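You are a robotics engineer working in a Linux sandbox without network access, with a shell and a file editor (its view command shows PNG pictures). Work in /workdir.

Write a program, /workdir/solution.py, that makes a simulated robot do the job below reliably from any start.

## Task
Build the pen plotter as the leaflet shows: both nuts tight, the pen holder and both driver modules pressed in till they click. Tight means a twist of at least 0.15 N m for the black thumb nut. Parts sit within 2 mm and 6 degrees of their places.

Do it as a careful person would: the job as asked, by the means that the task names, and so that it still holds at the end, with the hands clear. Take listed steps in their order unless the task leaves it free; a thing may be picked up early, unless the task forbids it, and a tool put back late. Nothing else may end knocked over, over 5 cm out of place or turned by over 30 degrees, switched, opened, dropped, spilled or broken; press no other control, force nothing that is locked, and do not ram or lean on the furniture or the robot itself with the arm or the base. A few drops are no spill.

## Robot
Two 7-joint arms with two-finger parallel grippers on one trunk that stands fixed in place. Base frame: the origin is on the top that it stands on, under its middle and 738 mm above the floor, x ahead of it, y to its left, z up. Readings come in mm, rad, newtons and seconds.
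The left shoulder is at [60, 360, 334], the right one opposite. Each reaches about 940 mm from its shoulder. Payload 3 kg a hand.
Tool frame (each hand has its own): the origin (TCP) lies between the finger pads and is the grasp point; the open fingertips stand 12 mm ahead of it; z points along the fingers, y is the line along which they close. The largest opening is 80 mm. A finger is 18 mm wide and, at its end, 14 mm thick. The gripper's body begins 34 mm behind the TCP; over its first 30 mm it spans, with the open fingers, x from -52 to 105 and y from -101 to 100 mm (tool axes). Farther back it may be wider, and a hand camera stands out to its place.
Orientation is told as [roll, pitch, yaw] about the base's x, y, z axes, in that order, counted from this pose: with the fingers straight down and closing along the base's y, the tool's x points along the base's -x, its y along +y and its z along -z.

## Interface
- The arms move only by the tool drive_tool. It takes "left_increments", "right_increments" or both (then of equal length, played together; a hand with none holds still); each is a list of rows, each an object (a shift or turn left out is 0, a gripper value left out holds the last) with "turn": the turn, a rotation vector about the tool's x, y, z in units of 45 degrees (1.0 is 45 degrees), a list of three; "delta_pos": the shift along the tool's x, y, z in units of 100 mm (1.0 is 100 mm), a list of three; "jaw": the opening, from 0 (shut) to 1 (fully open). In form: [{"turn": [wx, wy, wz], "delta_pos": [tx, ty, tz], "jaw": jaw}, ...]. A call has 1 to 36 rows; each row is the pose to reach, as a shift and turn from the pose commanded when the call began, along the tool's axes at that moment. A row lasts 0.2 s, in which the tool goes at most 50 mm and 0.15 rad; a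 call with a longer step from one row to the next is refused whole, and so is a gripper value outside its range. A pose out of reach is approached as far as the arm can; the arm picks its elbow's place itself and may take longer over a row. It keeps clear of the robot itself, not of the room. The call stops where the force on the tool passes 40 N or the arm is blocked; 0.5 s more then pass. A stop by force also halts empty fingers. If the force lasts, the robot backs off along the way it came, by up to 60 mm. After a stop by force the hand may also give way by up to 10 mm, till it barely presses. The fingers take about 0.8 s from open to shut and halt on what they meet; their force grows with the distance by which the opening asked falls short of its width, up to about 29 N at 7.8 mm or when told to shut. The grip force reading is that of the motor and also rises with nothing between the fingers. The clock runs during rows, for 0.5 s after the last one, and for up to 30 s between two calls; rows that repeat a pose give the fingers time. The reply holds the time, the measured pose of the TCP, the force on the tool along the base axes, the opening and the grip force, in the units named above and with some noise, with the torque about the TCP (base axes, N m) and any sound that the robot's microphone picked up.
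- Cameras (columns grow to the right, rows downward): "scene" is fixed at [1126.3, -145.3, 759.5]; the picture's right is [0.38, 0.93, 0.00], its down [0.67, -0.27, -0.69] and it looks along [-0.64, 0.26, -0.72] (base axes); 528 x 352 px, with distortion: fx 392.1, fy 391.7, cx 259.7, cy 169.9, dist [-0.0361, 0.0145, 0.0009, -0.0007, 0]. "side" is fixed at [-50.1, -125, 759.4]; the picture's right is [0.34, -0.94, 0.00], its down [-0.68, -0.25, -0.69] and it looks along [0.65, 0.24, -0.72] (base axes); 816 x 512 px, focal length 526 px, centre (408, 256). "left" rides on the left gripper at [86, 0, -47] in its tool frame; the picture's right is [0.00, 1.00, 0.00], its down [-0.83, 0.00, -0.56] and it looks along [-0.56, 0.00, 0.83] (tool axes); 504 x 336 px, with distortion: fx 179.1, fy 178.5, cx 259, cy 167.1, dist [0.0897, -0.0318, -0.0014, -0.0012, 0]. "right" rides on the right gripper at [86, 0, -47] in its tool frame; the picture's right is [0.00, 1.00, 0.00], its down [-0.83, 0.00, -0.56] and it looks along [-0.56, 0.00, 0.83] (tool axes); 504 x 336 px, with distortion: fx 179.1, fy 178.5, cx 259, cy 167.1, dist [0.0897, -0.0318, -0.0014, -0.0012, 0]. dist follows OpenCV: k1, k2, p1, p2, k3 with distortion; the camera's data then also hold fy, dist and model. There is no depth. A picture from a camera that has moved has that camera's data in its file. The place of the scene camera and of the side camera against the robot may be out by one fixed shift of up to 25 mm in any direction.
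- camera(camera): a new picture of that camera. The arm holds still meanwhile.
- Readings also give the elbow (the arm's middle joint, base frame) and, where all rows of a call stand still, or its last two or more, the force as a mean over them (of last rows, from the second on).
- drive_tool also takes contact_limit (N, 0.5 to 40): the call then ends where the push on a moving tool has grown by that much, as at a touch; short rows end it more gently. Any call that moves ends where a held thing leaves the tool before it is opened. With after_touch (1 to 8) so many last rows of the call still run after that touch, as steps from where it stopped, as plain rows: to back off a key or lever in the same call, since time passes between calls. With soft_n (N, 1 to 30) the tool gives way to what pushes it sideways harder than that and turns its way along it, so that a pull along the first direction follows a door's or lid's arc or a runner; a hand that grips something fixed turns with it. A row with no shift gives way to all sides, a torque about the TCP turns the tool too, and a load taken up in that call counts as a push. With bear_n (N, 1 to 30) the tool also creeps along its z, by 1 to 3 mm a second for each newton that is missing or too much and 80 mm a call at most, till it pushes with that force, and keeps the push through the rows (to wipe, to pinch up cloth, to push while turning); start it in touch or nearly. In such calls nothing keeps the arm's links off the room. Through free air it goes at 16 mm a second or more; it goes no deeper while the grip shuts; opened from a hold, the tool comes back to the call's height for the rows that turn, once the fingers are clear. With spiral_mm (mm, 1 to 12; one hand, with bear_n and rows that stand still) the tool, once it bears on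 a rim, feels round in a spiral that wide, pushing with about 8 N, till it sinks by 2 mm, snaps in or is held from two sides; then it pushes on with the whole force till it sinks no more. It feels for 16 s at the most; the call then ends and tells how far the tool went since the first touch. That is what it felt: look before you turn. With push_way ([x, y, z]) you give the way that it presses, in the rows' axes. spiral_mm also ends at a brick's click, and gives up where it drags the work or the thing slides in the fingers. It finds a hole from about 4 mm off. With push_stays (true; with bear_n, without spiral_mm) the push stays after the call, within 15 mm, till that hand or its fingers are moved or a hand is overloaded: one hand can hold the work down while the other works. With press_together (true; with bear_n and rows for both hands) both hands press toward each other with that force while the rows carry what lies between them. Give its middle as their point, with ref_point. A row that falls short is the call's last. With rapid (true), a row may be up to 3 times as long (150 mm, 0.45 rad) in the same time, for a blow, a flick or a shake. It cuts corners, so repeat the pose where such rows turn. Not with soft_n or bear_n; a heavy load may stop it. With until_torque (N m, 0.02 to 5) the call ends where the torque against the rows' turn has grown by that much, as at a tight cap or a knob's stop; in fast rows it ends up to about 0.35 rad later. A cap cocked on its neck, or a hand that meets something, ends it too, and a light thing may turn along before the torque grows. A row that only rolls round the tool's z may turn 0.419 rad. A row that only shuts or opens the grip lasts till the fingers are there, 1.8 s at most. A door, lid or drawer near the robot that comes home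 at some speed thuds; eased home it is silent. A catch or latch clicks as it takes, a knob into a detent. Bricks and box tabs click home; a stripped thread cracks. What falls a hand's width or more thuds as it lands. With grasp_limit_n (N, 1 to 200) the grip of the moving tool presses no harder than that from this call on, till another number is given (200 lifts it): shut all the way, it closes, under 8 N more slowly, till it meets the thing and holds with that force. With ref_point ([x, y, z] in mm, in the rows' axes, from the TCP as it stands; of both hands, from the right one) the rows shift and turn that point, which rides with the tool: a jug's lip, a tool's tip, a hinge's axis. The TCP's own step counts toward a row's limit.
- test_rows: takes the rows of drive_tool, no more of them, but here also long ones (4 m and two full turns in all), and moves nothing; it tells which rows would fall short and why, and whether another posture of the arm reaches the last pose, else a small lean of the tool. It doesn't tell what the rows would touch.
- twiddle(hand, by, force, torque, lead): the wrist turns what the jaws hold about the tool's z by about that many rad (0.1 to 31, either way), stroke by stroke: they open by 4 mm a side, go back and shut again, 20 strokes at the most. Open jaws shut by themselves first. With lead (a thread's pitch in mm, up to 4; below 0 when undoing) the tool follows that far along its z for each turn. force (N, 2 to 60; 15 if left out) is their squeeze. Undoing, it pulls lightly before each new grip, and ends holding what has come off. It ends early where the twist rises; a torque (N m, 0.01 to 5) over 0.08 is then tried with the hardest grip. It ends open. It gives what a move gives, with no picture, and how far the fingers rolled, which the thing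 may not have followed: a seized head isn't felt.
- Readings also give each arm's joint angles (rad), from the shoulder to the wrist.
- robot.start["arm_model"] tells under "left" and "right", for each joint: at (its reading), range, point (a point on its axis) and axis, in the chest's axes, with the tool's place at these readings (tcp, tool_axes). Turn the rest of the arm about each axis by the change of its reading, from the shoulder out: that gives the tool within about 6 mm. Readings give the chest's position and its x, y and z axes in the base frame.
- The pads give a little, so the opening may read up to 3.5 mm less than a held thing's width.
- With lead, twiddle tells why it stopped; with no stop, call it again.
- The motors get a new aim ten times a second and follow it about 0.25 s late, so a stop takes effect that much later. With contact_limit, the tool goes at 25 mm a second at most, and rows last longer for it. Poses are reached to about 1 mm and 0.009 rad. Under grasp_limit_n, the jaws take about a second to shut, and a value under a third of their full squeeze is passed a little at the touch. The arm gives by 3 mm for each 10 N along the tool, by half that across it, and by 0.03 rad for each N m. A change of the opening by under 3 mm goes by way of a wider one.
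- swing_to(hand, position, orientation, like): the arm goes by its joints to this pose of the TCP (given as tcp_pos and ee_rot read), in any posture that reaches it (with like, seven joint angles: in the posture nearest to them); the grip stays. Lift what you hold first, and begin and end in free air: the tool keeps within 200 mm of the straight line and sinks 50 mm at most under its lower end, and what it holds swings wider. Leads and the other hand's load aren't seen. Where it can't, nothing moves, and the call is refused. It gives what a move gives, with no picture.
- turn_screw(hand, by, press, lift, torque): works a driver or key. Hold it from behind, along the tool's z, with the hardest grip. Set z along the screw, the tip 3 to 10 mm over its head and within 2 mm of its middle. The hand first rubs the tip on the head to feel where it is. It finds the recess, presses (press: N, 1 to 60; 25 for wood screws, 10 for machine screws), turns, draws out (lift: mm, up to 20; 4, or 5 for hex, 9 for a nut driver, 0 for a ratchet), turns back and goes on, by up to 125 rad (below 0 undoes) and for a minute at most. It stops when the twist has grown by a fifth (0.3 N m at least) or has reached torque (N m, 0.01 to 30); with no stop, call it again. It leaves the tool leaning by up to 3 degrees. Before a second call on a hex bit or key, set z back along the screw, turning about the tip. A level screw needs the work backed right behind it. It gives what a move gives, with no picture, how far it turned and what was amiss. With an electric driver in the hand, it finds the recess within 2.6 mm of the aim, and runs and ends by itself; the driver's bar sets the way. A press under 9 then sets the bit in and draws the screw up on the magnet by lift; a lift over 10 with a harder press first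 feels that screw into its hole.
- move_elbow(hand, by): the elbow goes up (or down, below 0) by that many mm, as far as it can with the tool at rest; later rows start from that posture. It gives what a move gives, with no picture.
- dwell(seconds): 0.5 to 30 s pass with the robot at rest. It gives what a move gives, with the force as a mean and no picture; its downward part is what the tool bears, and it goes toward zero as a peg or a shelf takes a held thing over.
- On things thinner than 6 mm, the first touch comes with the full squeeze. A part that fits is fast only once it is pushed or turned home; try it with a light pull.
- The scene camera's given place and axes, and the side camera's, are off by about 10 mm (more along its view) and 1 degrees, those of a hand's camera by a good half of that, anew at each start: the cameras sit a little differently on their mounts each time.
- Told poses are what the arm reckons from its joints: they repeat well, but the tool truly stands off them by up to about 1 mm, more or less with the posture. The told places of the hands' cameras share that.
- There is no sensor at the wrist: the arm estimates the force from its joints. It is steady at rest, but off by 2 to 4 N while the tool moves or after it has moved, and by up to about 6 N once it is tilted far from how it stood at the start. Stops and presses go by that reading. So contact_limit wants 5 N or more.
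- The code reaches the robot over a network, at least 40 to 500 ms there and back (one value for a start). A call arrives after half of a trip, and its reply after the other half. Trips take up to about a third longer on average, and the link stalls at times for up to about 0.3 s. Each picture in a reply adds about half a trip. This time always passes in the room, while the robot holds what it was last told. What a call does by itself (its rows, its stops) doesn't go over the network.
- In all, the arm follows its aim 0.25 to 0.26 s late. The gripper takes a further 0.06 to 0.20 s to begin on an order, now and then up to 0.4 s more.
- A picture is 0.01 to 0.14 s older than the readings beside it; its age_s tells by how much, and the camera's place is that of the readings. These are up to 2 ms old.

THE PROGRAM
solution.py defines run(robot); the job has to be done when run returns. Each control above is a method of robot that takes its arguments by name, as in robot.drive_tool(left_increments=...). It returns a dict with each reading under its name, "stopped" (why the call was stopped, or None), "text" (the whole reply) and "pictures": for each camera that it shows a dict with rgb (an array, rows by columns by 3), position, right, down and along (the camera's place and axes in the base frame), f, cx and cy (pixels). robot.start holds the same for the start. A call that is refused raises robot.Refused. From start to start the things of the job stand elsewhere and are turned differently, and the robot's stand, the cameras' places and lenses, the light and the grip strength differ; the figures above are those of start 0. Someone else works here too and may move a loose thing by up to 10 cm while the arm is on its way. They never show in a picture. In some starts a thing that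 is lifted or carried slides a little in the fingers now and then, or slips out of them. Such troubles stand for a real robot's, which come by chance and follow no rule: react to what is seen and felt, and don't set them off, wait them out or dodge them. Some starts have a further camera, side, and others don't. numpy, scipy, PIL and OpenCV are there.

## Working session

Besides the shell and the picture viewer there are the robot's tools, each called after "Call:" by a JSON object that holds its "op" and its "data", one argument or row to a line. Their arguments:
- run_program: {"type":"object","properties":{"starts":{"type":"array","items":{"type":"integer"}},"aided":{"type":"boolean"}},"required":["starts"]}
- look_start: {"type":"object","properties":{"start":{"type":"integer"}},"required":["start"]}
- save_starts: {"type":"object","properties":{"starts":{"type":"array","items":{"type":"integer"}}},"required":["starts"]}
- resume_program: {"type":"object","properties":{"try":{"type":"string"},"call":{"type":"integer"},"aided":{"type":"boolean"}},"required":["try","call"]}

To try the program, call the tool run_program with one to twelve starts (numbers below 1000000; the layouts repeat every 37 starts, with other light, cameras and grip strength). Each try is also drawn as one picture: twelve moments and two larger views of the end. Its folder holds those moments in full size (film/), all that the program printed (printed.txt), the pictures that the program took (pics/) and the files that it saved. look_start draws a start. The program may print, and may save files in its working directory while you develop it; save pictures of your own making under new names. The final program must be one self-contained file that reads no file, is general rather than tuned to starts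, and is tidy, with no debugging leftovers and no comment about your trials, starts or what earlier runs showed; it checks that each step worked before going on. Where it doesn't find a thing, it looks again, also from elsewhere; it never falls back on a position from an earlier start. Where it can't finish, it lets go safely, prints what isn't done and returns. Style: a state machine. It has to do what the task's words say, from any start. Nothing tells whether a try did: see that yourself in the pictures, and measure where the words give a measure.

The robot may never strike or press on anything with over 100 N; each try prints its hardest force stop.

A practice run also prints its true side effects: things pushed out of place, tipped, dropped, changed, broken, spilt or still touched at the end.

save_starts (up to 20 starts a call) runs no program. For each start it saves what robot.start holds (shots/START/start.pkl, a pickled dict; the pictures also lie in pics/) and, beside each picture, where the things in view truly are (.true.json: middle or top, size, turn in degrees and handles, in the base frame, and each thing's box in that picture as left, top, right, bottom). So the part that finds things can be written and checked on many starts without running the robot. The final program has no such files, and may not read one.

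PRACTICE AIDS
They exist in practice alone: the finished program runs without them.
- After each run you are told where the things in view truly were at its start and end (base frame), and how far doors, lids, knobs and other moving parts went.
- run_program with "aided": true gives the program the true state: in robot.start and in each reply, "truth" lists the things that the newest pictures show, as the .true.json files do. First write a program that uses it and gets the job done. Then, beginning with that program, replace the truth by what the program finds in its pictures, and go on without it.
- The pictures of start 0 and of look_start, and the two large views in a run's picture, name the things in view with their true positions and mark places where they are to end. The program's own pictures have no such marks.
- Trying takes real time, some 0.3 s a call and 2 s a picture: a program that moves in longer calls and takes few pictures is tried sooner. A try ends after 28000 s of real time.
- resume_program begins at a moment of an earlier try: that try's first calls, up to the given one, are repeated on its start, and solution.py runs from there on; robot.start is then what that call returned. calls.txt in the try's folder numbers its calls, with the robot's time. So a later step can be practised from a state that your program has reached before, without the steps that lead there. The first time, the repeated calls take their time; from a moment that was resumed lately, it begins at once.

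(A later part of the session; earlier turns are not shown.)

```bash
cd /workdir && cat src/f_find.py src/f_hunt.py
```

```text
# ----------------------------------------------------------------------------
# Finding: the pictures' colours are laid on level planes and compared with each shape from above
# ----------------------------------------------------------------------------

BENCH = (100, 980, -150, 520)
TALLEST = 110
MAT_MIDDLE = (200, 850, -50, 280)
OFF_MAT = 60
GLARE = (0.08, 0, 0.4)


def tones_of(rgb):
    logs = np.log(cv2.GaussianBlur(rgb, (0, 0), 0.6) + 12)
    red, green, blue = np.moveaxis(logs, -1, 0)
    return np.dstack([red - blue, green - (red + blue) / 2, logs.mean(2)])


def grid_of(area, height, cell):
    xs, ys = np.meshgrid(np.arange(area[0], area[1], cell), np.arange(area[2], area[3], cell))
    return np.dstack([xs, ys, np.full(xs.shape, float(height))])


def mat_hue(views):
    """Warmth and greenness of the mat: the commonest ones in the middle of the bench."""
    hues = []
    for view in views:
        uv, inside = view.project(grid_of(MAT_MIDDLE, MAT_TOP, 5))
        hues.append(view.sample(tones_of(view.rgb), uv)[inside, :2])
    hues = np.vstack(hues)
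    counts = cKDTree(hues).query_ball_point(hues[::50], 0.012, return_length=True)
    return np.median(hues[norm(hues - hues[::50][counts.argmax()], axis=1) < 0.025], 0)


def resemblance(tones, colour, leeway=0):
    """1 where the tones are those of a colour, -1 where they aren't."""
    low, high = np.array(TONES[colour]).T
    inside = (np.minimum(tones - low, high - tones) + leeway) / TONE_SOFTNESS + 1
    return (2 * np.clip(inside, 0, 1).min(-1) - 1).astype(np.float32)


def likeness(view, colour):
    if colour not in view.likeness:
        view.likeness[colour] = resemblance(view.tones, colour)
    return view.likeness[colour]


def take_tones(view, hue):
    """Counts the view's tones from the mat's, and marks the pixels that the robot's own hand covers."""
    tones = tones_of(view.rgb)
    on_mat = norm(tones[..., :2] - hue, axis=2) < 0.02
    brightness = np.percentile(tones[on_mat, 2], 60) if on_mat.mean() > 0.02 else np.log(165)
    view.tones, view.likeness = (tones - (*hue, brightness)).astype(np.float32), {}
    view.tones[(view.rgb.max(2) > 252) & (view.rgb.min(2) > 225)] = GLARE
    rays = view.rays(2)
    free = np.ones(len(rays), bool)
    for shape, links in view.blockers:
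        N = inv(chained(links)[0]) @ view.camera
        free &= np.isinf(shape.depths(N[:3, 3], rays @ N[:3, :3].T, 2).min(0))
    view.free = cv2.resize(free.reshape((view.height + 1) // 2, -1).astype(np.float32), (view.width, view.height))


class Layers:
    """How much each cell of a level plane looks like a colour, as a mean over some views."""

    def __init__(self, views, area, cell):
        self.views, self.area, self.cell = views, area, cell
        self.looks, self.maps = {}, {}

    def map(self, colour, height):
        if height not in self.looks:
            points, self.looks[height] = grid_of(self.area, height, self.cell), []
            for view in self.views:
                uv, inside = view.project(points)
                nearness = (300 / np.maximum(norm(points - view.camera[:3, 3], axis=2), 150)) ** 3
                self.looks[height].append((uv.astype(np.float32), inside * view.sample(view.free, uv) * nearness))
        if (colour, height) not in self.maps:
            looks = list(zip(self.views, self.looks[height]))
            total = sum(weight * view.sample(likeness(view, colour), uv) for view, (uv, weight) in looks)
            self.maps[colour, height] = (total / (sum(weight for _, (_, weight) in looks) + 0.01)).astype(np.float32)
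        return self.maps[colour, height]


def template(shape, rest):
    """A shape that lies in the pose `rest`, from above: groups of (colour, height, weight, points), rim included."""
    outline = apply(rest, shape.cloud(10))
    reach = np.abs(outline[:, :2]).max() + 14
    step = max(1.0, reach / 60)
    points = grid_of((-reach, reach, -reach, reach), 0, step)
    eye, N = np.array([0, 0, 1e5]), inv(rest)
    colours, depth = shape.paint(apply(N, eye), (points.reshape(-1, 3) - eye) @ N[:3, :3].T)
    colours = colours.reshape(points.shape[:2])
    heights = np.where(colours < 0, 0, 1e5 * (1 - depth.reshape(colours.shape)))
    distance, nearest = ndimage.distance_transform_edt(colours < 0, step, return_indices=True)
    rim = (distance > 5) & (distance < 9 + step)
    layer = max(4.0, reach / 25)
    heights = np.round(np.where(rim, heights[tuple(nearest)] - 5, heights) / layer) * layer
    groups = []
    for cells, palette, share in ((colours >= 0, colours, 0.6), (rim, colours[tuple(nearest)], -0.4)):
        cells = cells & (heights < TALLEST)
        found = [(COLOURS[int(c)], h, points[cells & (palette == c) & (heights == h), :2])
                 for c, h in np.unique(np.c_[palette[cells], heights[cells]], axis=0)]
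        weights = np.array([len(group[2]) for group in found]) ** 0.6
        weights *= weights > 0.1 * weights.max()
        groups += [(c, h, share * w / weights.sum(), xy) for (c, h, xy), w in zip(found, weights) if w]
    for (start, axis, length, *_), colour in zip(shape.bars, shape.bar_colours):
        if length > 0.5 * np.ptp(outline, axis=0).max() and abs(rest[2, axis]) > 0.9:
            cores = apply(rest, start + np.outer((0.3, 0.6, 0.9), length * np.eye(3)[axis]))
            groups += [(colour, round(core[2]), 0.1, core[None, :2]) for core in cores]
    total = sum(abs(group[2]) for group in groups)
    return [(colour, height, weight / total, xy) for colour, height, weight, xy in groups]


def candidates(layers, shape, rest, yaws, count):
    """The poses, of `rest` turned and shifted over the layers' area, that match the colours best."""
    groups = template(shape, rest)
    half = int(max(norm(xy, axis=1).max() for *_, xy in groups) / layers.cell) + 2
    peaks = []
    for yaw in yaws:
        score, turn = 0, pose(yaw=yaw)[:2, :2]
        for colour, height, weight, xy in groups:
            kernel = np.zeros((2 * half + 1,) * 2, np.float32)
            cells = np.round(xy @ turn.T / layers.cell).astype(int) + half
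            np.add.at(kernel, (cells[:, 1], cells[:, 0]), weight / len(xy))
            score = score + cv2.filter2D(layers.map(colour, height), -1, kernel, borderType=cv2.BORDER_CONSTANT)
        rows, columns = np.nonzero((score == cv2.dilate(score, np.ones((9, 9)))) & (score > 0))
        peaks += [(score[r, c], layers.area[0] + c * layers.cell, layers.area[2] + r * layers.cell, yaw)
                  for r, c in zip(rows, columns)]
    best = []
    for score, x, y, yaw in sorted(peaks, reverse=True):
        if all(np.hypot(x - u, y - v) > 14 or abs(wrap(yaw - turn)) > 50 for _, u, v, turn in best):
            best.append((score, x, y, yaw))
            if len(best) == count:
                break
    return [(score, pose(x, y, 0, yaw) @ rest) for score, x, y, yaw in best]


# ----------------------------------------------------------------------------
# Hunting: a part that has fallen may lie any way up, so many poses are bred against the pictures' colours
# ----------------------------------------------------------------------------

SILHOUETTE_POINTS = 70
TELLING = [COLOURS.index(colour) for colour in ('orange', 'brass', 'red')]
BROOD = 24
GENERATIONS = ((400, 7.0), (250, 5.0), (160, 4.0), (110, 3.0), (80, 2.2), (50, 1.6), (30, 1.2), (20, 0.8), (14, 0.5))


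def sphere(count):
    """Directions spread evenly over all sides."""
    height = 1 - (2 * np.arange(count) + 1) / count
    angle = np.pi * (3 - np.sqrt(5)) * np.arange(count)
    return np.c_[np.sqrt(1 - height ** 2)[:, None] * np.c_[np.cos(angle), np.sin(angle)], height]


SIDES = sphere(160)


@cache
def silhouettes(kind):
    """For each side that a part may be seen from: points (from its middle) that fill its outline, colours, area."""
    random, points, colours, areas = np.random.default_rng(0), [], [], []
    for side in SIDES:
        axes = np.linalg.svd((kind.cloud - kind.middle) @ (np.eye(3) - np.outer(side, side)), False)[2][:2]
        flat = (kind.cloud - kind.middle) @ axes.T
        eye = kind.middle + 2000 * side
        rays = random.uniform(flat.min(0), flat.max(0), (12 * SILHOUETTE_POINTS, 2)) @ axes - 2000 * side
        colour, depth = kind.shape.paint(eye, rays)
        weights = (colour >= 0) * np.where(np.isin(colour, TELLING), 3, 1)
        hit = np.searchsorted(np.cumsum(weights), np.linspace(0.5, weights.sum() - 0.5, SILHOUETTE_POINTS))
        points.append(eye + rays[hit] * depth[hit, None] - kind.middle)
        colours.append(colour[hit])
        areas.append(np.ptp(flat, axis=0).prod() * weights.mean())
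    return np.array(points, np.float32), np.array(colours), np.array(areas) / np.mean(areas)


class Clues:
    """For one view, where some colours show and the things that are known don't account for them."""

    def __init__(self, view, palette, known, mat):
        self.view, self.eye, self.to_camera = view, view.camera[:3, 3], inv(view.camera)
        rays = view.rays(2) @ view.camera[:3, :3].T
        depth = np.where(rays[:, 2] < -0.05, -(self.eye[2] + 2) / rays[:, 2], 1e4)
        off_mat = outside(mat, self.eye[:2] + rays[:, :2] * depth[:, None])
        expected, ignored = np.full(len(rays), COLOURS.index('mat')), off_mat > OFF_MAT
        for thing in known:
            N, way = inv(thing.T), thing.middle - self.eye
            near = np.flatnonzero(norm(np.cross(rays, way), axis=1) < 0.9 * thing.kind.size * norm(rays, axis=1))
            colour, distance = thing.kind.shape.paint(apply(N, self.eye), rays[near] @ N[:3, :3].T)
            front = distance < depth[near]
            expected[near[front]], depth[near[front]] = colour[front], distance[front]
            ignored[near[front]] = thing.kind is LEAFLET
        self.depth = depth.reshape((view.height + 1) // 2, -1)
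        brightness = np.clip(60 * view.tones[..., 2] + 180, 0, 255).astype(np.uint8)
        plain = cv2.absdiff(brightness, cv2.medianBlur(brightness, 75)) < 8
        explained = self.grown(ignored) | self.grown(off_mat > -15) & (resemblance(view.tones, 'table') > -1)
        for index in np.unique(expected):
            name = COLOURS[index]
            alike = resemblance(view.tones, name, 0 if name == 'mat' else SHADE) > -0.5
            explained |= self.grown(expected == index) & alike & (plain if name == 'steel' else True)
        maps = [resemblance(view.tones, COLOURS[index], (0, 0, 0.45 if COLOURS[index] == 'white' else 0.1))
                for index in palette]
        self.maps = np.dstack([np.where(m > 0, m * ~explained, 0.6 * m) * view.free for m in maps])

    def grown(self, cells):
        cells = cv2.dilate(cells.reshape(self.depth.shape).astype(np.uint8), np.ones((3, 3)))
        return cv2.resize(cells, (self.view.width, self.view.height), interpolation=cv2.INTER_NEAREST) > 0

    def read(self, points, layers, blur):
        """The clues at points in the camera's frame; those out of sight or behind something give none."""
        maps = cv2.GaussianBlur(self.maps, (0, 0), blur).reshape(self.maps.shape)
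        uv, inside = self.view.pixels(points)
        u, v = (np.where(inside, uv[..., k] + 0.5, 0).astype(int) for k in (0, 1))
        return maps[v, u, layers] * (inside & (points[..., 2] < self.depth[v // 2, u // 2] + 6))


class Hunt:
    """Scores and breeds poses of one part. Many poses at once are kept as rotations and places of its middle."""

    def __init__(self, views, kind, known, mat, area, ruled_out=()):
        self.kind, self.mat, self.area, self.ruled_out = kind, mat, area, ruled_out
        self.points, colours, self.areas = silhouettes(kind)
        palette = np.unique(colours)
        self.layers = np.searchsorted(palette, colours)
        self.clues = [Clues(view, palette, known, mat) for view in views]
        self.known = known
        self.corners = farthest_apart(kind.corners, 20) - kind.middle

    def gaps(self, turns, middles):
        """How far each pose floats above the bench and the things on it; below 0 where it sinks into them."""
        corners = self.corners @ turns.transpose(0, 2, 1) + middles[:, None]
        gaps = corners[..., 2].min(1) - MAT_TOP * (outside(self.mat, middles[:, :2]) < 0)
        for thing in self.known:
            near = np.flatnonzero(norm(middles - thing.middle, axis=1) < 0.7 * (thing.kind.size + self.kind.size))
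            distances = thing.kind.shape.distances(apply(inv(thing.T), corners[near].reshape(-1, 3)))
            gaps[near] = np.minimum(gaps[near], distances.reshape(-1, len(self.corners)).min(1))
        return gaps

    def likeness(self, turns, middles, blur):
        """How well each pose suits the clues."""
        total = 0
        for clues in self.clues:
            side = (np.einsum('nij,ni->nj', turns, clues.eye - middles) @ SIDES.T).argmax(1)
            seen = self.points[side] @ (clues.to_camera[:3, :3] @ turns).transpose(0, 2, 1)
            seen += apply(clues.to_camera, middles)[:, None]
            pixel = norm(clues.eye - np.median(middles, 0)) / clues.view.focal[0]
            total += self.areas[side] * clues.read(seen, self.layers[side], max(0.5, blur / pixel)).mean(1)
        return total / len(self.clues)

    def scores(self, turns, middles, blur):
        afloat = np.maximum(0, np.abs(self.gaps(turns, middles)) - 1 - 2 * blur)
        return self.likeness(turns, middles, blur) - 0.05 * afloat - self.is_ruled_out(middles)

    def score(self, T, borne=False):
        """The score of one pose; `borne` says that something is known to hold the part there."""
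        return (self.likeness if borne else self.scores)(T[None, :3, :3], apply(T, [self.kind.middle]), 0.3)[0]

    def is_ruled_out(self, points):
        places = np.reshape(self.ruled_out, (-1, 3))
        return (norm(points[:, None, :2] - places[:, :2], axis=2) < 10 + self.kind.size / 4).any(1)

    def settled(self, T):
        """The pose into which the part would sink from T on a level support."""
        turn, middle = self.kind.toppled(T)[:3, :3], apply(T, self.kind.middle)
        for _ in range(3):
            middle[2] -= self.gaps(turn[None], middle[None])[0]
        return frame(turn, middle) @ pose(*-self.kind.middle)

    def distinct(self, turns, middles, order, count, spacing):
        """The first `count` poses of `order` that differ from each other."""
        marks = np.outer((-1, 1), Z) * self.kind.size / 2 if self.kind.symmetry == ROUND else self.corners[:4]
        places = marks @ turns[order].transpose(0, 2, 1) + middles[order, None]
        kept = []
        for k, place in enumerate(places):
            if len(kept) < count and (not kept or norm(places[kept] - place, axis=2).max(1).min() > spacing):
                kept.append(k)
        return order[kept]

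    def seeds(self, count, random):
        """Poses turned at random, each with one of its points at a place that shows this point's colour."""
        cell = max(2.5, (self.area[1] - self.area[0]) / 170)
        cells = np.vstack([grid_of(self.area, z, cell).reshape(-1, 3) for z in np.arange(4, TALLEST + 20, cell)])
        cells = cells[~self.is_ruled_out(cells)]
        anchors = random.integers(self.layers.size, size=count)
        layers, places = self.layers.ravel()[anchors], np.zeros((count, 3))
        for layer in np.unique(layers):
            support = np.mean([clues.read(apply(clues.to_camera, cells), layer, 1) for clues in self.clues], 0)
            support = np.maximum(support - cells[:, 2] / 1000, 1e-3) ** 5
            places[layers == layer] = random.choice(cells, (layers == layer).sum(), p=support / support.sum())
        turns = Rotation.random(count, random).as_matrix()
        return turns, places - np.einsum('nij,nj->ni', turns, self.points.reshape(-1, 3)[anchors])

    def breed(self):
        """Poses within the area that suit the clues, the best first."""
        random = np.random.default_rng(0)
        turns, middles = self.seeds(2 * GENERATIONS[0][0] * BROOD, random)
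        scores = self.scores(turns, middles, 3)
        squares = (self.points ** 2).mean((0, 1))
        strides = np.r_[np.maximum(0.7, np.sqrt(squares) / 17), 0.9 / np.sqrt(squares.sum() - squares)]
        for count, reach in GENERATIONS:
            best = self.distinct(turns, middles, np.argsort(-scores)[:2 * count], count, 4 + self.kind.size / 12)
            twists = random.normal(size=(len(best), BROOD, 6)) * random.uniform(0.1, 1, (len(best), BROOD, 1))
            twists *= (np.arange(BROOD) > 0)[:, None] * reach * strides
            middles = (middles[best, None] + twists[..., :3] @ turns[best].transpose(0, 2, 1)).reshape(-1, 3)
            turns = np.repeat(turns[best], BROOD, 0) @ Rotation.from_rotvec(twists[..., 3:].reshape(-1, 3)).as_matrix()
            scores = self.scores(turns, middles, 0.4 * reach)
            best = np.arange(len(best)) * BROOD + scores.reshape(-1, BROOD).argmax(1)
            scores, turns, middles = scores[best], turns[best], middles[best]
        return [frame(turns[k], middles[k]) @ pose(*-self.kind.middle) for k in np.argsort(-scores)]
```

```bash
cd /workdir && cat src/g_bench.py src/h_grips.py
```

```text
# ----------------------------------------------------------------------------
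# The bench: what lies where, kept up to date from the hands' pictures
# ----------------------------------------------------------------------------

LARGE = 100
SURE = 0.6
GONE = 0.3
SHADE = (0.01, 0.01, 0.6)
LEEWAYS = {'leaning': spread(3, 8), 'resting': spread((4, 4, 0.3), (0.5, 0.5, 10)), 'hinted': spread(2, (1, 1, 5))}
LANDMARKS = (BED, GANTRY, CONTROLLER, SLED, BASE)
SUPPLY = LANDMARKS + (HOLDER, MODULE, MODULE, RACK, PEN, NUT, NUT, SPACER, SPACER, MOTOR, MOTOR, LEAFLET)


class Thing:
    """A thing on the bench. A lost one has left its pose T and may have one of the hints; if upset, any way up."""

    def __init__(self, kind):
        self.kind, self.T, self.step, self.fastened = kind, None, None, False
        self.lost, self.upset, self.hints, self.searches = True, False, [], 0

    @property
    def middle(self):
        return apply(self.T, self.kind.middle)


def level_unknown(kind, T, shift, turn, height=0.0):
    """A chain of poses for a thing that may be shifted and turned on a level surface, and its unknown."""
    round_one = kind.symmetry == ROUND and abs(T[2, 2]) > 0.9
    unknown = Unknown(pose(*T[:3, 3]), spread((shift, shift, height), (0, 0, 0 if round_one else turn)))
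    return [unknown, frame(T[:3, :3])], unknown


def colour_share(sight):
    """How much of the shape the view shows, and how much of that has the right colour."""
    view, M = sight.view, sight.to_camera()
    eye = inv(M)[:3, 3]
    rays = sight.shape.probes - eye
    colours, depth = sight.shape.paint(eye, rays)
    points, colours = eye + rays[colours >= 0] * depth[colours >= 0, None], colours[colours >= 0]
    uv, shown = view.pixels(apply(M, points))
    shown &= ~sight.hidden(eye, points)
    tones = view.sample(view.tones, uv[None])[0]
    right = sum((colours == c) & (resemblance(tones, COLOURS[c], SHADE) > 0) for c in np.unique(colours))
    return shown.mean(), (right * shown).sum() / max(shown.sum(), 1)


def merit(sights):
    """How well a fitted shape suits the pictures, from 0 to 1, and how much of it the best picture shows."""
    shown, right = np.array([colour_share(sight) for sight in sights] + [(1e-6, 0)]).T
    return agreement(sights) * min(1, 0.3 + (shown @ right) / shown.sum()), shown.max()


class Bench:
    def __init__(self, robot):
        self.robot = robot
        self.things = [Thing(kind) for kind in SUPPLY]
        self.base = self.of_kind(BASE)[0]
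        self.hue = self.mat = None

    def of_kind(self, kind):
        return [thing for thing in self.things if thing.kind is kind]

    def known(self, *but):
        return [thing for thing in self.things if not thing.lost and thing not in but]

    def plotter(self):
        return [self.base] + [thing for thing in self.things if thing.step]

    def mounted(self, name):
        return self.base if name == 'base' else next((t for t in self.things if t.step and t.step.name == name), None)

    def seat(self, step):
        return self.mounted(step.parent).T @ step.seat if step.parent else step.seat

    def off_seat(self, step, T):
        """How far a part in the pose T is from a step's seat: sideways, upward, and in degrees."""
        N, period = inv(self.seat(step)) @ T, step.kind.symmetry
        turn = abs((yaw_of(N) + period / 2) % period - period / 2) if period else 0
        return norm(N[:2, 3]), N[2, 3], max(lean_of(N), turn)

    def is_seated(self, step, T):
        aside, high, angle = self.off_seat(step, T)
        return aside < 2 and -5 < high < (1.3 if step.fastening else 2) and angle < 6

    def has_entered(self, step, T):
        aside, high, angle = self.off_seat(step, T)
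        return aside < 3 and -5 < high < step.stroke - 1 and angle < 6

    def lose(self, thing, *hints):
        """Notes that a thing is not where it was, and so what is mounted on it is in doubt as well."""
        for rider in self.plotter()[1:]:
            if thing.step and rider.step and rider.step.parent == thing.step.name:
                self.lose(rider)
        thing.upset |= bool(hints or thing.step)
        thing.lost, thing.step, thing.searches, thing.hints = True, None, 0, list(hints or [thing.T])

    def cloud(self, *but):
        things = [thing for thing in self.things if thing.T is not None and thing not in but]
        return np.vstack([np.zeros((0, 3))] + [apply(thing.T, thing.kind.cloud) for thing in things])

    def view(self, arm):
        return self.as_view(self.robot.camera(camera=arm.side)['pictures'][arm.side], arm)

    def as_view(self, picture, arm):
        view = View(picture)
        tool = view.told @ inv(CAMERA)
        view.slack = Unknown(np.eye(4), spread((0.3, 0.3, 0.6), 0.06))
        view.hand = [pose(*tool[:3, 3]), view.slack, frame(tool[:3, :3])]
        view.links = view.hand + [CAMERA, arm.mount]
        view.blockers = [(hand_shape(arm.gap), view.hand)]
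        if self.hue is not None:
            take_tones(view, self.hue)
        return view

    def sights(self, views, thing, links):
        """The thing, placed by `links`, in those views that show some of it."""
        points = apply(chained(links)[0], thing.kind.shape.probes)
        sights = []
        for view in views:
            if view.project(points)[1].mean() > 0.1:
                eye = view.camera[:3, 3]
                way = (points.mean(0) - eye) / norm(points.mean(0) - eye)
                others = [(other.kind.shape, [other.T]) for other in self.known(thing) if other.kind is not LEAFLET and
                          norm(np.cross(other.middle - eye, way)) < 0.7 * (other.kind.size + thing.kind.size)]
                sights.append(Sight(view, thing.kind.shape, links, others))
        return sights

    def try_at(self, views, thing, T, reaches, shift=6, turn=4, height=0.0):
        """Fits the thing near a pose. Gives the merit, how much of it is seen, and the fitted pose."""
        links, unknown = level_unknown(thing.kind, T, shift, turn, height)
        sights = self.sights(views, thing, links)
        fit(sights, [unknown], reaches)
        return (*merit(sights), chained(links)[0])

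    def check(self, view, part):
        """Measures a part anew, and notes whether it or a loose neighbour is gone."""
        near = [thing for thing in self.known(*self.plotter()[1:]) if thing.kind is not LEAFLET
                and norm((thing.middle - part.middle)[:2]) < 200 + thing.kind.size / 2]
        self.adjust([view], near, (4, 2.5, 1.5), 2)
        self.notice([view], [thing for thing in near if thing is not part])
        quality, shown, T = self.try_at([view], part, part.T, (3, 1.5), 3, 3)
        log('  check', part.kind.name, '%.2f %.2f' % (quality, shown), T[:3, 3], '%.1f' % yaw_of(T))
        if quality > SURE - 0.1:
            part.T = T
        elif shown > 0.15:
            self.lose(part)

    def notice(self, views, things):
        """Notes which of the things the views show to be gone."""
        for thing in things:
            quality, shown, _ = self.try_at(views, thing, thing.T, (3, 1.5), 3, 3)
            if shown > 0.6 and quality < GONE and not thing.lost:
                log('  gone', thing.kind.name, '%.2f %.2f' % (quality, shown), thing.middle)
                self.lose(thing)

    def confirm(self, views, part):
        """Notes it if the views show that a mounted part does not sit in its place."""
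        quality, shown, T = self.try_at(views, part, self.seat(part.step), (5, 3, 2, 1.5), 1, 3, 3)
        log('  seated', part.step.name, '%.2f %.2f' % (quality, shown), np.array(self.off_seat(part.step, T)))
        if shown > 0.3 and (quality < GONE or not self.is_seated(part.step, T)):
            self.lose(part, self.seat(part.step), raised(self.seat(part.step), 4))

    def find(self, views, things, area=BENCH):
        """Searches the views for these things, and sets the pose of each one that it is sure of."""
        layers = {cell: Layers(views, area, cell) for cell in (2.0, 4.0)}
        proposals = {}
        for thing in things:
            kind = thing.kind
            if kind not in proposals:
                limit = 40 if kind is LEAFLET else kind.symmetry / 2
                yaws = np.arange(-limit, limit + 1e-3, 15 if kind.size < 30 else 6)
                proposals[kind] = candidates(layers[4.0 if kind.size > LARGE else 2.0], kind.shape, kind.rest, yaws, 30)
            best = 0
            for score, T in [(score, T) for score, T in proposals[kind] if not self.taken(thing, T)][:8]:
                if score > max(0.15, best):
                    quality, shown, T = self.try_at(views, thing, T, (8, 5, 3, 2, 1.5))
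                    log('     cand', kind.name, '%.2f %.2f %.2f' % (score, quality, shown), T[:3, 3], '%.0f' % yaw_of(T))
                    enough = shown > min(0.25, 40 / kind.size)
                    if quality > SURE and enough and score * quality > best and not self.taken(thing, T):
                        best, found = score * quality, T
            if best:
                self.put(thing, found)

    def find_plotter(self, views, area):
        """Searches the views for the base together with what is mounted on it."""
        tried = [(SURE, self.base.T)]
        for _, T in candidates(Layers(views, area, 4.0), BASE.shape, BASE.rest, np.arange(-180, 180, 6), 6):
            self.put(self.base, T)
            tried.append((self.measure_plotter(views, (10, 7, 5, 3, 2, 1.5), 8), self.base.T))
        quality, T = max(tried, key=lambda t: t[0])
        self.put(self.base, T)
        self.base.lost = quality <= SURE

    def hunt(self, views, part, area, ruled_out=()):
        """The likeliest pose of a part that may lie any way up, and its merit."""
        hunt = Hunt(views, part.kind, self.known(part), self.mat, area, ruled_out)
        bred = hunt.breed()
        turned = [T @ flip for T in bred[:2] for flip in part.kind.flips]
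        starts = [(T, 'leaning') for T in bred] + [(hunt.settled(T), 'resting') for T in bred + turned]
        starts += [(T, 'hinted') for T in part.hints if not hunt.is_ruled_out(apply(T, [part.kind.middle]))[0]]
        tried = []
        for T, how in starts:
            if T is not bred[0] and hunt.score(T, how == 'hinted') < 0.4 * hunt.score(bred[0]):
                continue
            middle = pose(*apply(T, part.kind.middle))
            unknown = Unknown(middle, LEEWAYS[how])
            links = [unknown, inv(middle) @ T]
            sights = self.sights(views, part, links)
            fit(sights, [unknown], (6, 4, 2.5, 1.5))
            T = chained(links)[0]
            edges = sum(2 * sight.agreeing() - len(sight.points) for sight in sights)
            tried.append((hunt.score(T, how == 'hinted') + 0.1 * (how != 'leaning'), edges, merit(sights)[0], T))
        most = max([edges for _, edges, *_ in tried] + [40])
        tried.sort(key=lambda t: t[0] + t[1] / most, reverse=True)
        log('\n'.join('     hunt %s %.2f %d %.2f %s %s' % (part.kind.name, *t[:3], apply(t[3], part.kind.middle), t[3][2, :3]) for t in tried[:4]))
        _, _, quality, T = tried[0]
        return (T @ part.kind.flips[0] if part.kind is SPACER and T[2, 2] < 0 else T), quality

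    def put(self, thing, T):
        """Sets a thing's pose; what is mounted on the base goes along with it."""
        for rider in self.plotter()[1:] if thing is self.base else ():
            rider.T = T @ inv(thing.T) @ rider.T
        thing.T, thing.lost = T, False

    def taken(self, thing, T):
        """Whether another thing already fills the room that this one would take."""
        if thing.kind in (RACK, BASE, LEAFLET):
            return False
        middle = apply(T, thing.kind.middle)
        for other in self.known(thing):
            N = inv(other.T)
            depth = other.kind.shape.depths(apply(N, middle + 200 * Z), -N[None, :3, 2]).min()
            if other.kind is not LEAFLET and depth < 200 - 40 * (other.kind is RACK and thing.kind is PEN) + 1:
                return True
        return False

    def adjust(self, views, things, reaches, shift, *more):
        """Fits the things' poses, and further unknowns, to all views at once."""
        chains = [level_unknown(thing.kind, thing.T, shift, shift / 2) for thing in things]
        sights = [s for thing, (links, _) in zip(things, chains) for s in self.sights(views, thing, links)]
        quality = fit(sights, [*more] + [u for _, u in chains] + [view.slack for view in views], reaches)
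        if more:
            for thing, (links, _) in zip(things, chains):
                self.put(thing, chained(links)[0])
        return quality

    def take_stock(self, views, arm):
        """Finds the mat, the camera's true place on the hand, and then all things."""
        self.hue = mat_hue(views)
        for view in views:
            take_tones(view, self.hue)
        layers = Layers(views, BENCH, 4.0)
        for thing in self.things[:len(LANDMARKS)]:
            yaws = np.arange(-thing.kind.symmetry / 2, thing.kind.symmetry / 2, 6)
            for _, T in candidates(layers, thing.kind.shape, thing.kind.rest, yaws, 1):
                self.put(thing, T)
        self.adjust(views, self.known(), (12, 9, 7, 5, 3, 2, 1.5), 8, arm.mount)
        for thing in self.things:
            thing.T, thing.lost = None, True
        self.find(views, self.things)
        labels, _ = ndimage.label(ndimage.binary_opening(layers.map('mat', MAT_TOP) > 0.5, iterations=2))
        sizes = np.bincount(labels.ravel())
        cells = grid_of(BENCH, MAT_TOP, 4.0)[(labels > 0) & (sizes[labels] > 0.1 * sizes[1:].max(initial=0)), :2]
        if len(cells) < 100:
            raise Trouble('the mat is not to be seen')
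        self.mat = ConvexHull(cells)
        return self.adjust(views, self.known(), (3, 2, 1.5), 2, arm.mount)

    def measure_plotter(self, views, reaches=(5, 3, 2, 1.5), shift=3):
        """Fits the base and all that is mounted on it to the views, and gives the share of edges that agree."""
        whole = Unknown(pose(*self.base.T[:3, 3]), spread((shift, shift, 0), (0, 0, shift / 3)))
        things, chains, unknowns, sights = self.plotter(), [], [whole] + [view.slack for view in views], []
        for thing in things:
            own = Unknown(np.eye(4), spread((0.3, 0.3, 0), (0, 0, 0 if thing.kind.symmetry == ROUND else 0.25)))
            chains.append([whole, inv(whole.T) @ (self.seat(thing.step) if thing.step else thing.T), own])
            unknowns += [own] * (thing is not self.base)
            sights += self.sights(views, thing, chains[-1])
        quality = fit(sights, unknowns, reaches)
        slack = np.mean([view.slack.T[:3, 3] for view in views], 0) * (1, 1, 0)
        log('  plotter %.2f' % quality, to_twist(inv(whole.prior) @ whole.T)[[0, 1, 5]] * [1, 1, 57], 'slack', views[-1].slack.T[:3, 3])
        keep_picture(views[-1], sights)
        if quality > SURE:
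            for thing, links in zip(things, chains):
                thing.T = shifted(chained(links)[0], -slack)
        return quality


# ----------------------------------------------------------------------------
# Grips: from above for a part that stands, and from any side for one that has fallen
# ----------------------------------------------------------------------------

PLAY = 10
ARM_RADIUS = 60
PLUMB_PITCHES = (0, 7, -7, 13, -13, 19, -19, 26, -26, 34, 42)
FREE_PITCHES = (-35, -25, -15, 0, 15, 30, 45, 55)
PAD = np.array(list(itertools.product(np.arange(-8, 8.1, 2), [0], np.arange(-4, 10.1, 2))))
FINGER = np.array(list(itertools.product(np.arange(-12, 12.1, 2), [0], np.arange(-34, 14.1, 2))))
TILTS = np.array([(pitch, roll) for roll in range(-40, 41, 10) for pitch in range(-90, 106, 5)])
ATTITUDES = np.array([pose(roll=roll) @ hand_pose(0, 0, 0, 0, pitch) for pitch, roll in TILTS])
LONGEST_FALL = 14


@dataclass
class Grip:
    """The tool's pose in a part's frame. A plumb grip is approached from straight above, others along the fingers."""
    tool: np.ndarray
    width: float
    cost: float = 0
    plumb: bool = False

    @property
    def opening(self):
        return min(FULL_OPEN, self.width + PLAY)

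    def away(self, tool):
        return Z if self.plumb else -tool[:3, 2]


@cache
def plumb_grips(kind):
    """The grips on a part that stands, the handiest first."""
    grips = []
    for pinch, pitch in itertools.product(kind.pinches, PLUMB_PITCHES):
        heading, angle = 90 * (pinch.across == 'x'), np.radians(pitch)
        headings = (heading, heading - 180) if kind.symmetry == 360 else (heading,)
        for (rank, shift), floor, heading in itertools.product(enumerate(pinch.shifts), pinch.floors, headings):
            height = floor + 12 * np.cos(angle) + 9.5 * abs(np.sin(angle))
            x, y = pinch.centre + shift * (Y if pinch.across == 'x' else X)[:2]
            tool = hand_pose(x, y, pinch.height, heading, pitch) @ pose(z=(pinch.height - height) / np.cos(angle))
            cost = pinch.cost + 1.5 * rank + 2.5 * (floor - pinch.floors[0]) + abs(pitch) * (0.4 if pitch > 0 else 0.6)
            grips.append(Grip(tool, pinch.width, cost, True))
    return sorted(grips, key=lambda grip: grip.cost)


def hand_depths(opening, downs):
    """How far the fingers, and the rest of hand and wrist, need room along directions in the tool frame."""
    boxes = hand_shape(opening).boxes
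    depths = (boxes[:, :, None] * downs).max(1).sum(-1)
    return depths[:4].max(0) + 1.3, np.maximum(depths[4:].max(0) + 4, downs @ WRIST + ARM_RADIUS + 15)


def closing_ways(kind, T):
    """The directions, not far from level, along which fingers may close on a part in the pose T."""
    axes = T[:3, :3].T
    if kind.symmetry == ROUND:
        level = np.degrees(np.arctan2(T[2, 1], T[2, 0]))
        axes = [axes[2]] + [(T @ pose(yaw=level + turn))[:3, 1] for turn in range(0, 180, 30)]
    return [sign * axis for axis in axes for sign in (1, -1) if abs(axis[2]) < 0.45]


class Flanks:
    """The two sides of a part that fingers meet when they close along the y of the frame F (in the part's)."""

    def __init__(self, kind, F):
        corners = apply(inv(F), kind.corners)[:, ::2]
        self.low, self.high = corners.min(0), corners.max(0)
        xs, zs = np.meshgrid(*map(np.arange, self.low - 1.5, self.high + 2), indexing='ij')
        cells = apply(F, np.c_[xs.ravel(), 0 * xs.ravel(), zs.ravel()])
        self.heights = np.array([1e5 * (1 - kind.shape.depths(eye, cells - eye).min(0)).reshape(xs.shape)
                                 for eye in apply(F, (1e5 * Y, -1e5 * Y))]).clip(-1e3)

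    def at(self, points):
        cells = np.clip(points[..., ::2] - self.low + 2, 0, np.array(self.heights.shape[1:]) - 1).astype(int)
        return self.heights[:, cells[..., 0], cells[..., 1]]


def free_grips(kind, T):
    """Grips that suit a part as it lies, the firmest first."""
    grips, palm = [], hand_shape(0)
    palm.boxes = palm.boxes[4:]
    foot = apply(T, kind.corners)[:, 2].min()
    for closing in closing_ways(kind, T):
        down = unit(closing * closing[2] - Z)
        F = inv(T) @ frame(np.c_[np.cross(closing, down), closing, down], apply(T, kind.balance))
        flanks = Flanks(kind, F)
        xs = np.r_[0, np.linspace(flanks.low[0] - 4, flanks.high[0] + 4, 15)]
        places = np.array(list(itertools.product(xs, [0], np.arange(flanks.low[1] - 11, flanks.high[1] - 11, 1)[:40])))
        stretches = np.minimum(4, 5 * (places[:, 0] - xs[1]) // (xs[-1] - xs[1]))
        for pitch in FREE_PITCHES:
            turn = pose(pitch=pitch)
            tops = flanks.at(places[:, None] + apply(turn, FINGER)).max(2)
            touching = (flanks.at(places[:, None] + apply(turn, PAD)) > tops[..., None] - 0.5).all(0)
            widths, counts = tops.sum(0), np.maximum(touching.sum(1), 1)
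            contacts = touching @ PAD / counts[:, None]
            costs = 90 / counts + 0.5 * norm(contacts - 3 * Z, axis=1) + 0.04 * abs(pitch)
            costs += 0.05 * norm(places + apply(turn, contacts), axis=1)
            tcps = places + np.outer((tops[0] - tops[1]) / 2, Y)
            heights = apply(T @ F, tcps)[:, 2]
            valid = (counts >= 8) & (2 < widths) & (widths < FULL_OPEN - 8)
            fingers, body = hand_depths(widths[valid].max(initial=0) + PLAY, -(T @ F @ turn)[2:3, :3])
            valid &= (heights - fingers > foot) & (heights - body > MAT_TOP)
            for stretch in range(5):
                lowest = -np.inf
                for k in sorted(np.flatnonzero(valid & (stretches == stretch)), key=lambda k: costs[k])[:12]:
                    tool = F @ pose(*tcps[k]) @ turn
                    if heights[k] > lowest and palm.distances(apply(inv(tool), kind.cloud)).min() > 4:
                        grips.append(Grip(tool, widths[k], costs[k]))
                        lowest = heights[k] + 2.5 if lowest < 0 else np.inf
    return sorted(grips, key=lambda grip: grip.cost)


def landings(kind, grip):
    """Poses over the origin in which to let go of a part, with their costs; the best leave it upright, gently."""
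    gravity = -ATTITUDES[:, 2, :3]
    downs = gravity @ grip.tool[:3, :3].T
    rests = kind.settle(downs)
    balanced, settled = (((kind.corners - kind.balance) @ ways.T).max(0) for ways in (downs, rests))
    falls = np.maximum(*hand_depths(grip.opening, gravity)) - balanced - downs @ (kind.balance - grip.tool[:3, 3])
    falls = falls.clip(0)
    leans = np.degrees(np.arccos(np.clip(np.abs(rests[:, 2]) if kind is SPACER else -rests[:, 2], -1, 1)))
    leans = ndimage.maximum_filter1d(leans.reshape(len(set(TILTS[:, 1])), -1), 3).ravel()
    costs = 0.4 * leans + 0.8 * (balanced - settled) + 2.5 * falls + np.abs(TILTS) @ (0.04, 0.1)
    for k in np.argsort(costs):
        if falls[k] < LONGEST_FALL:
            T = frame((ATTITUDES[k] @ inv(grip.tool))[:3, :3], Z * (MAT_TOP + falls[k] + balanced[k]))
            yield costs[k], T @ pose(*-kind.balance)
```

```bash
cd /workdir && cat src/i_ways.py src/j_plan.py
```

```text
# ----------------------------------------------------------------------------
# Ways: poses and paths that keep hand, arm and load clear of everything on the bench
# ----------------------------------------------------------------------------

HUB = (480, 70)
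MARGIN = 16
HOVER = 100


def hand_clearance(tool, hand, cloud):
    """How far the hand stands off the bench top and the points of the cloud."""
    points = apply(inv(tool), cloud[norm(cloud - apply(tool, (20, 0, -70)), axis=1) < 175])
    lowest = tool[2, 3] + (hand.boxes * tool[2, :3]).min(1).sum(1).min()
    return min(lowest - MAT_TOP, hand.distances(points).min() if len(points) else np.inf)


def arm_clearance(arm, joints, cloud):
    """How far the wrist and the forearm stand off the bench top and the points of the cloud."""
    tool, points, _ = arm.kinematics(joints)
    corners = [apply(tool, (0, 0, -175)), apply(tool, (0, 0, -240)), points[5], points[3]]
    least = min(corner[2] for corner in corners)
    cloud = cloud[cloud[:, 2] > least - ARM_RADIUS - 30]
    for a, b in zip(corners, corners[1:]):
        share = np.clip((cloud - a) @ (b - a) / ((b - a) @ (b - a)), 0, 1)
        least = min(least, norm(cloud - a - np.outer(share, b - a), axis=1).min(initial=np.inf))
    return least - ARM_RADIUS


def stance_cost(arm, tool, grip, cloud):
    """What speaks against bringing the open hand to this pose for a grip."""
    if norm(apply(tool, WRIST) - arm.shoulder) > 810:
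        return np.inf
    hand, away = hand_shape(grip.opening), grip.away(tool)
    hand.boxes[0, 1, 1], hand.boxes[2, 0, 1] = -grip.width / 2, grip.width / 2
    if hand_clearance(tool, hand, cloud) < 0.7:
        return np.inf
    room = min(hand_clearance(shifted(tool, away * lift), hand, cloud) for lift in range(6, HOVER, 16))
    joints = arm.posture(tool) if room > 2.5 else None
    if joints is None or arm.posture(shifted(tool, away * HOVER), joints) is None:
        return np.inf
    if arm_clearance(arm, joints, cloud) < 12:
        return np.inf
    to_limits = min(*(joints - arm.limits[:, 0]), *(arm.limits[:, 1] - joints), joints[5] - LEAST_BEND)
    return 2.5 * max(0, 7 - room) + 20 * max(0, 0.3 - to_limits) + 0.02 * abs(heading_of(tool) + 20)


def reachable(arm, poses, cloud, joints=None):
    """Whether the arm can pass through the poses without a leap, clear of the cloud."""
    for k, T in enumerate(poses):
        before, joints = joints, arm.posture(T, joints)
        if joints is None or arm_clearance(arm, joints, cloud) < 8 or k and np.abs(joints - before).max() > 0.8:
            return False
    return True


class Relief:
    """For each place on the bench, the height from which on nothing is within a margin."""
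    CELL = 4

    def __init__(self, cloud, margin, floor=0):
        heights = np.zeros((400, 400))
        np.maximum.at(heights, self.cells(cloud), cloud[:, 2])
        self.heights = np.maximum(floor, ndimage.maximum_filter(heights, 2 * margin // self.CELL + 1) + margin)

    def cells(self, points):
        return tuple(np.clip(points[:, :2] / self.CELL + (50, 200), 0, 399).astype(int).T)

    def rise(self, points):
        """By how much the points must go up to be clear."""
        return (self.heights[self.cells(points)] - points[:, 2]).max()


def way(arm, goal, cloud, floor, load=None):
    """Corners of a way straight up, across and straight down to the goal. A load (points in the tool frame) goes
    no higher than it must to pass above `floor` and clear of the cloud."""
    relief, start = Relief(cloud, MARGIN, floor), arm.aim
    body = hand_shape(FULL_OPEN).cloud(14) if load is None else np.vstack([hand_shape(arm.gap).cloud(14), load])
    hub = (HUB[0], HUB[1] * np.sign(arm.shoulder[1]), min(start[2, 3], goal[2, 3]))
    levelled = [hand_pose(*T[:3, 3], heading_of(T)) for T in (start, goal)]
    detours = ([], [outward(arm, start, goal)], levelled, [frame(T[:3, :3], hub) for T in (start, goal)],
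               [levelled[0], *(frame(T[:3, :3], hub) for T in levelled), levelled[1]])
    slopes = -16 * (np.abs(np.arange(-30, 31)) - 3).clip(0)
    for extra, detour in itertools.product((0, 60, 140), detours):
        poses = [start] + arm.lines([start, *detour, goal], 8)
        rises = np.array([relief.rise(apply(T, body)) + extra for T in poses])
        rises[[0, -1]] = rises[[0, -1]].clip(0)
        heights = np.array([T[2, 3] for T in poses]) + (rises.clip(0) if load is None else rises)
        heights = ndimage.grey_dilation(heights, structure=slopes, mode='nearest')
        corners = [raised(T, height - T[2, 3]) for T, height in zip(poses, heights)]
        corners = corners[:-1:3] + corners[-1:] + [goal]
        if reachable(arm, corners[min(2, len(corners) - 1):], cloud, arm.joints):
            return corners
    raise Trouble(f'the {arm.side} hand finds no clear way')


def thinned(poses, step):
    """As few of the poses as keep them within a step of each other, and within 3 mm of all that are left out."""
    kept, skipped = poses[:1], []
    for T in poses[1:]:
        chord = T[:3, 3] - kept[-1][:3, 3]
        astray = any(norm(np.cross((S - kept[-1])[:3, 3], chord)) > 3 * norm(chord) for S in skipped)
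        if skipped and (astray or norm(chord) > step or apart(kept[-1], T)[1] > 7):
            kept, skipped = kept + skipped[-1:], []
        skipped.append(T)
    return kept + skipped[-1:]


def outward(arm, start, goal):
    """A pose between two others, at a comfortable distance from the shoulder."""
    poses = arm.line(start, goal, 30)
    middle = poses[len(poses) // 2]
    offset = (middle[:3, 3] - arm.shoulder) * (1, 1, 0)
    return shifted(middle, offset * (480 / norm(offset) - 1))


def lookouts(arm, bench, point, distance, count=3):
    """Tool poses from which the hand's camera sees a point from well different sides, in the order of their turn."""
    cloud, hand, options = bench.cloud(), hand_shape(FULL_OPEN), []
    for heading, pitch, more in itertools.product(range(0, 360, 30), (0, 15, 30, -15), (0, 30, 60)):
        tool = hand_pose(*point, heading, pitch) @ pose(z=-distance - more)
        eye = (tool @ CAMERA)[:3, 3]
        hidden = any(thing.kind.shape.hides(apply(inv(thing.T), eye), apply(inv(thing.T), [point]), 0)[0]
                     for thing in bench.known())
        options.append((0.1 * more + 0.1 * abs(pitch) + 10 * hidden, unit(eye - point), tool))
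    chosen = []
    while options and len(chosen) < count:
        options.sort(key=lambda option: option[0] - 20 * min([norm(option[1] - side) for side, _ in chosen] + [0.8]))
        _, side, tool = options.pop(0)
        if tool[0, 3] > 200 and hand_clearance(tool, hand, cloud) > 20 and reachable(arm, [tool], cloud):
            if arm.posture(tool)[3] < 2.65 and reachable(arm, [raised(tool, 50)], cloud):
                chosen.append((side, tool))
    tools = sorted((tool for _, tool in chosen), key=arm.heading)
    return tools[::-1] if tools and arm.heading(arm.aim) > np.mean([arm.heading(T) for T in tools]) else tools


# ----------------------------------------------------------------------------
# Planning: which part is moved next, where to, and by which grip
# ----------------------------------------------------------------------------

AWKWARD = 35


@dataclass
class Plan:
    """A move of a part. At both ends a symmetric part counts as turned about its own axis."""
    part: Thing
    step: Step
    arm: Arm
    grip: Grip
    cost: float
    source_turn: float = 0
    target_turn: float = 0


class Mover:
    """Plans the moves of one part, as if the `absent` things weren't there. Grips that failed before cost more."""

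    def __init__(self, bench, part, setbacks, *absent):
        self.bench, self.part, self.kind = bench, part, part.kind
        self.setbacks = [plan for plan in setbacks if plan.part is part]
        self.cloud = bench.cloud(part, *absent)
        self.pickups = {}

    @cached_property
    def free_grips(self):
        return free_grips(self.kind, self.part.T)

    def handicap(self, arm, grip):
        earlier = [apart(plan.grip.tool, grip.tool) for plan in self.setbacks if plan.arm is arm]
        return grip.cost + 25 * (arm.side == 'right') + sum(5 + 20 * (mm < 4 and angle < 5) for mm, angle in earlier)

    def stance(self, arm, T, grip, turns):
        """The least cost of holding the part in the pose T by a grip, and the turn that gives it."""
        return min((stance_cost(arm, T @ pose(yaw=turn) @ grip.tool, grip, self.cloud), turn) for turn in turns)

    def pickup(self, arm, grip):
        key = arm.side, id(grip)
        if key not in self.pickups:
            self.pickups[key] = self.stance(arm, self.part.T, grip, self.kind.turns(self.part.T) if grip.plumb else [0])
        return self.pickups[key]

    def direct(self, step, arms, source=None):
        """The best plan straight to a step's seat from where the part lies, or from `source`; None if there is none."""
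        seat, best = self.bench.seat(step), None
        if source is not None or self.kind.stands(self.part.T):
            grips = plumb_grips(self.kind)
        else:
            grips = [grip for grip in self.free_grips if lean_of(grip.tool @ DOWN) < 75] if self.kind is PEN else []
        for arm, grip in itertools.product(arms, grips):
            lean = lean_of(grip.tool @ DOWN)
            cost, bound = self.handicap(arm, grip) + 0.2 * max(0, lean - 45), best.cost if best else np.inf
            if cost >= bound or step.fastening == 'screw' and lean > 1:
                continue
            pickup = (self.pickup(arm, grip) if source is None
                      else self.stance(arm, source, grip, self.kind.turns(source)))
            if cost + pickup[0] < bound:
                delivery = self.stance(arm, seat, grip, self.kind.turns(seat))
                if cost + pickup[0] + delivery[0] < bound:
                    best = Plan(self.part, step, arm, grip, cost + pickup[0] + delivery[0], pickup[1], delivery[1])
        return best

    def spots(self, T, count):
        """Costs and poses for the part on bare mat, as shifts of T, those with most room to topple in first."""
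        outline = np.vstack([apply(N, self.kind.shape.probes[:40]) for N in (T, self.kind.toppled(T))])[:, :2]
        centre = apply(T, self.kind.middle)[:2]
        places = grid_of((280, 760, -120, 330), 0, 20).reshape(-1, 3)[:, :2]
        outlines = places[:, None] + outline - centre
        room = cKDTree(self.cloud[:, :2]).query(outlines)[0].min(1)
        from_tall = cKDTree(self.cloud[self.cloud[:, 2] > 40, :2]).query(places)[0]
        on_mat = -outside(self.bench.mat, outlines).max(1)
        costs = (0.25 * (130 - from_tall).clip(0) + 0.5 * (45 - room).clip(0) + 0.2 * (50 - on_mat).clip(0) +
                 0.02 * norm(places - self.part.middle[:2], axis=1) + 0.2 * (norm(places - HUB, axis=1) - 200).clip(0))
        chosen = []
        for k in np.argsort(costs):
            if len(chosen) < count and min(room[k], on_mat[k]) > 12:
                chosen += [k] * all(norm(places[k] - places[j]) > 50 for j in chosen)
        return [(costs[k], shifted(T, (*(places[k] - centre), 0))) for k in chosen]

    def stopover(self, arms, yaw, suits):
        """A plan that takes a standing part to a spot on the mat that `suits`, or None."""
        for _, spot in self.spots(pose(z=MAT_TOP, yaw=yaw), 8):
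            plan = self.direct(Step('stopover', self.kind, None, spot, 0), arms)
            if plan and suits(spot):
                return plan
        return None

    def landing(self, arm, grip, start, bound=np.inf):
        """The best plan, of a cost under `bound`, to lay the part on the mat from a grip at the tool pose `start`."""
        options = []
        for cost, T in itertools.islice(landings(self.kind, grip), 0, 6, 5):
            for heading in range(0, 360, 30) if cost < bound else ():
                options += [(cost + 0.4 * more, spot) for more, spot in self.spots(pose(yaw=heading) @ T, 3)]
        best = None
        for cost, spot in sorted(options, key=lambda option: option[0]):
            tool = spot @ grip.tool
            cost += 0.02 * abs(arm.heading(tool) - arm.heading(start))
            cost += stance_cost(arm, tool, grip, self.cloud) if cost < bound else 0
            if cost < bound and reachable(arm, arm.line(raised(start, 100), raised(tool, 100), 30), self.cloud):
                best, bound = Plan(self.part, Step('landing', self.kind, None, spot, 0), arm, grip, cost), cost
        return best

    def righting(self, arms):
        """The best plan to take the part as it lies to the mat, as nearly upright as one move can; or None."""
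        options = [(self.handicap(arm, grip), next(landings(self.kind, grip), [np.inf])[0], arm, grip)
                   for grip in self.free_grips for arm in arms]
        best, bound, tried = None, np.inf, 0
        for cost, least, arm, grip in sorted(options, key=lambda option: option[0] + option[1]):
            if cost + least + 10 >= bound or tried == (5 if best else 15):
                break
            cost += self.pickup(arm, grip)[0]
            if cost + least + 10 < bound:
                tried += 1
                plan = self.landing(arm, grip, self.part.T @ grip.tool, bound - cost)
                if plan:
                    best, bound = plan, cost + plan.cost
        return best


def next_move(bench, left, right, step, setbacks):
    """The plan for a step's part: to its seat if that is handy, else to the mat, else a neighbour's out of the way."""
    arms, pen = [left, right], bench.of_kind(PEN)[0]
    loose = [thing for thing in bench.known(*bench.plotter()) if thing.kind.pinches]
    strays = [thing for thing in loose if BASE.shape.distances(
        apply(inv(bench.base.T), apply(thing.T, thing.kind.cloud)) * (1, 1, 0)).min() < 3]
    parts = [thing for thing in loose if thing.kind is step.kind]
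    if step.kind is MODULE and pen.T is not None:
        parts.sort(key=lambda part: norm(part.middle - pen.middle))
    parts = ([part for part in parts if bench.has_entered(step, part.T)] or
             [part for part in parts if part in strays or not part.kind.stands(part.T)] or parts)
    for stray in strays:
        plan = None if stray in parts else Mover(bench, stray, setbacks).righting(arms)
        if plan:
            return plan
    movers = [Mover(bench, part, setbacks) for part in parts]
    direct = [plan for plan in (mover.direct(step, [left]) for mover in movers) if plan]
    if step.kind is not MODULE:
        direct.sort(key=lambda plan: plan.cost)
    if direct and (direct[0].cost < AWKWARD or bench.has_entered(step, direct[0].part.T)):
        return direct[0]
    for mover in movers:
        plan = detour(mover, step, arms)
        if plan:
            return plan
    for part in parts:
        plan = clearing(bench, part, loose, step, arms, setbacks)
        if plan:
            return plan
    return direct[0] if direct else next(filter(None, (mover.righting(arms) for mover in movers)), None)


def detour(mover, step, arms):
    """A plan that brings a part to a place on the mat from which it can go to its seat."""
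    part, later = mover.part, Mover(mover.bench, mover.part, [])
    if not part.kind.stands(part.T):
        return mover.righting(arms)
    if part.kind.rest is not ON_MAT:
        return None
    return mover.stopover(arms, yaw_of(mover.bench.seat(step)),
                          lambda spot: norm((spot - part.T)[:3, 3]) > 15 and later.direct(step, arms[:1], spot))


def clearing(bench, part, loose, step, arms, setbacks):
    """A plan that takes a loose neighbour out of the way of the fingers."""
    near = [thing for thing in loose if thing is not part and thing.kind.rest is ON_MAT
            and norm(thing.middle - part.middle) < 120 + thing.kind.size / 2]
    near.sort(key=lambda thing: norm(thing.middle - part.middle))
    for absent in [[thing] for thing in near] + list(itertools.combinations(near, 2)):
        mover = Mover(bench, part, setbacks, *absent)
        if part.kind.stands(part.T):
            plan = mover.direct(step, arms[:1])
            helps = plan and plan.cost < AWKWARD
        else:
            helps = any(mover.pickup(arms[0], grip)[0] < np.inf for grip in mover.free_grips)
        for thing in absent if helps else ():
            mover = Mover(bench, thing, setbacks)
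            plan = (mover.stopover(arms, yaw_of(thing.T), lambda spot: norm(spot[:3, 3] - part.middle) > 130)
                    if thing.kind.stands(thing.T) else mover.righting(arms))
            if plan:
                return plan
    return None
```

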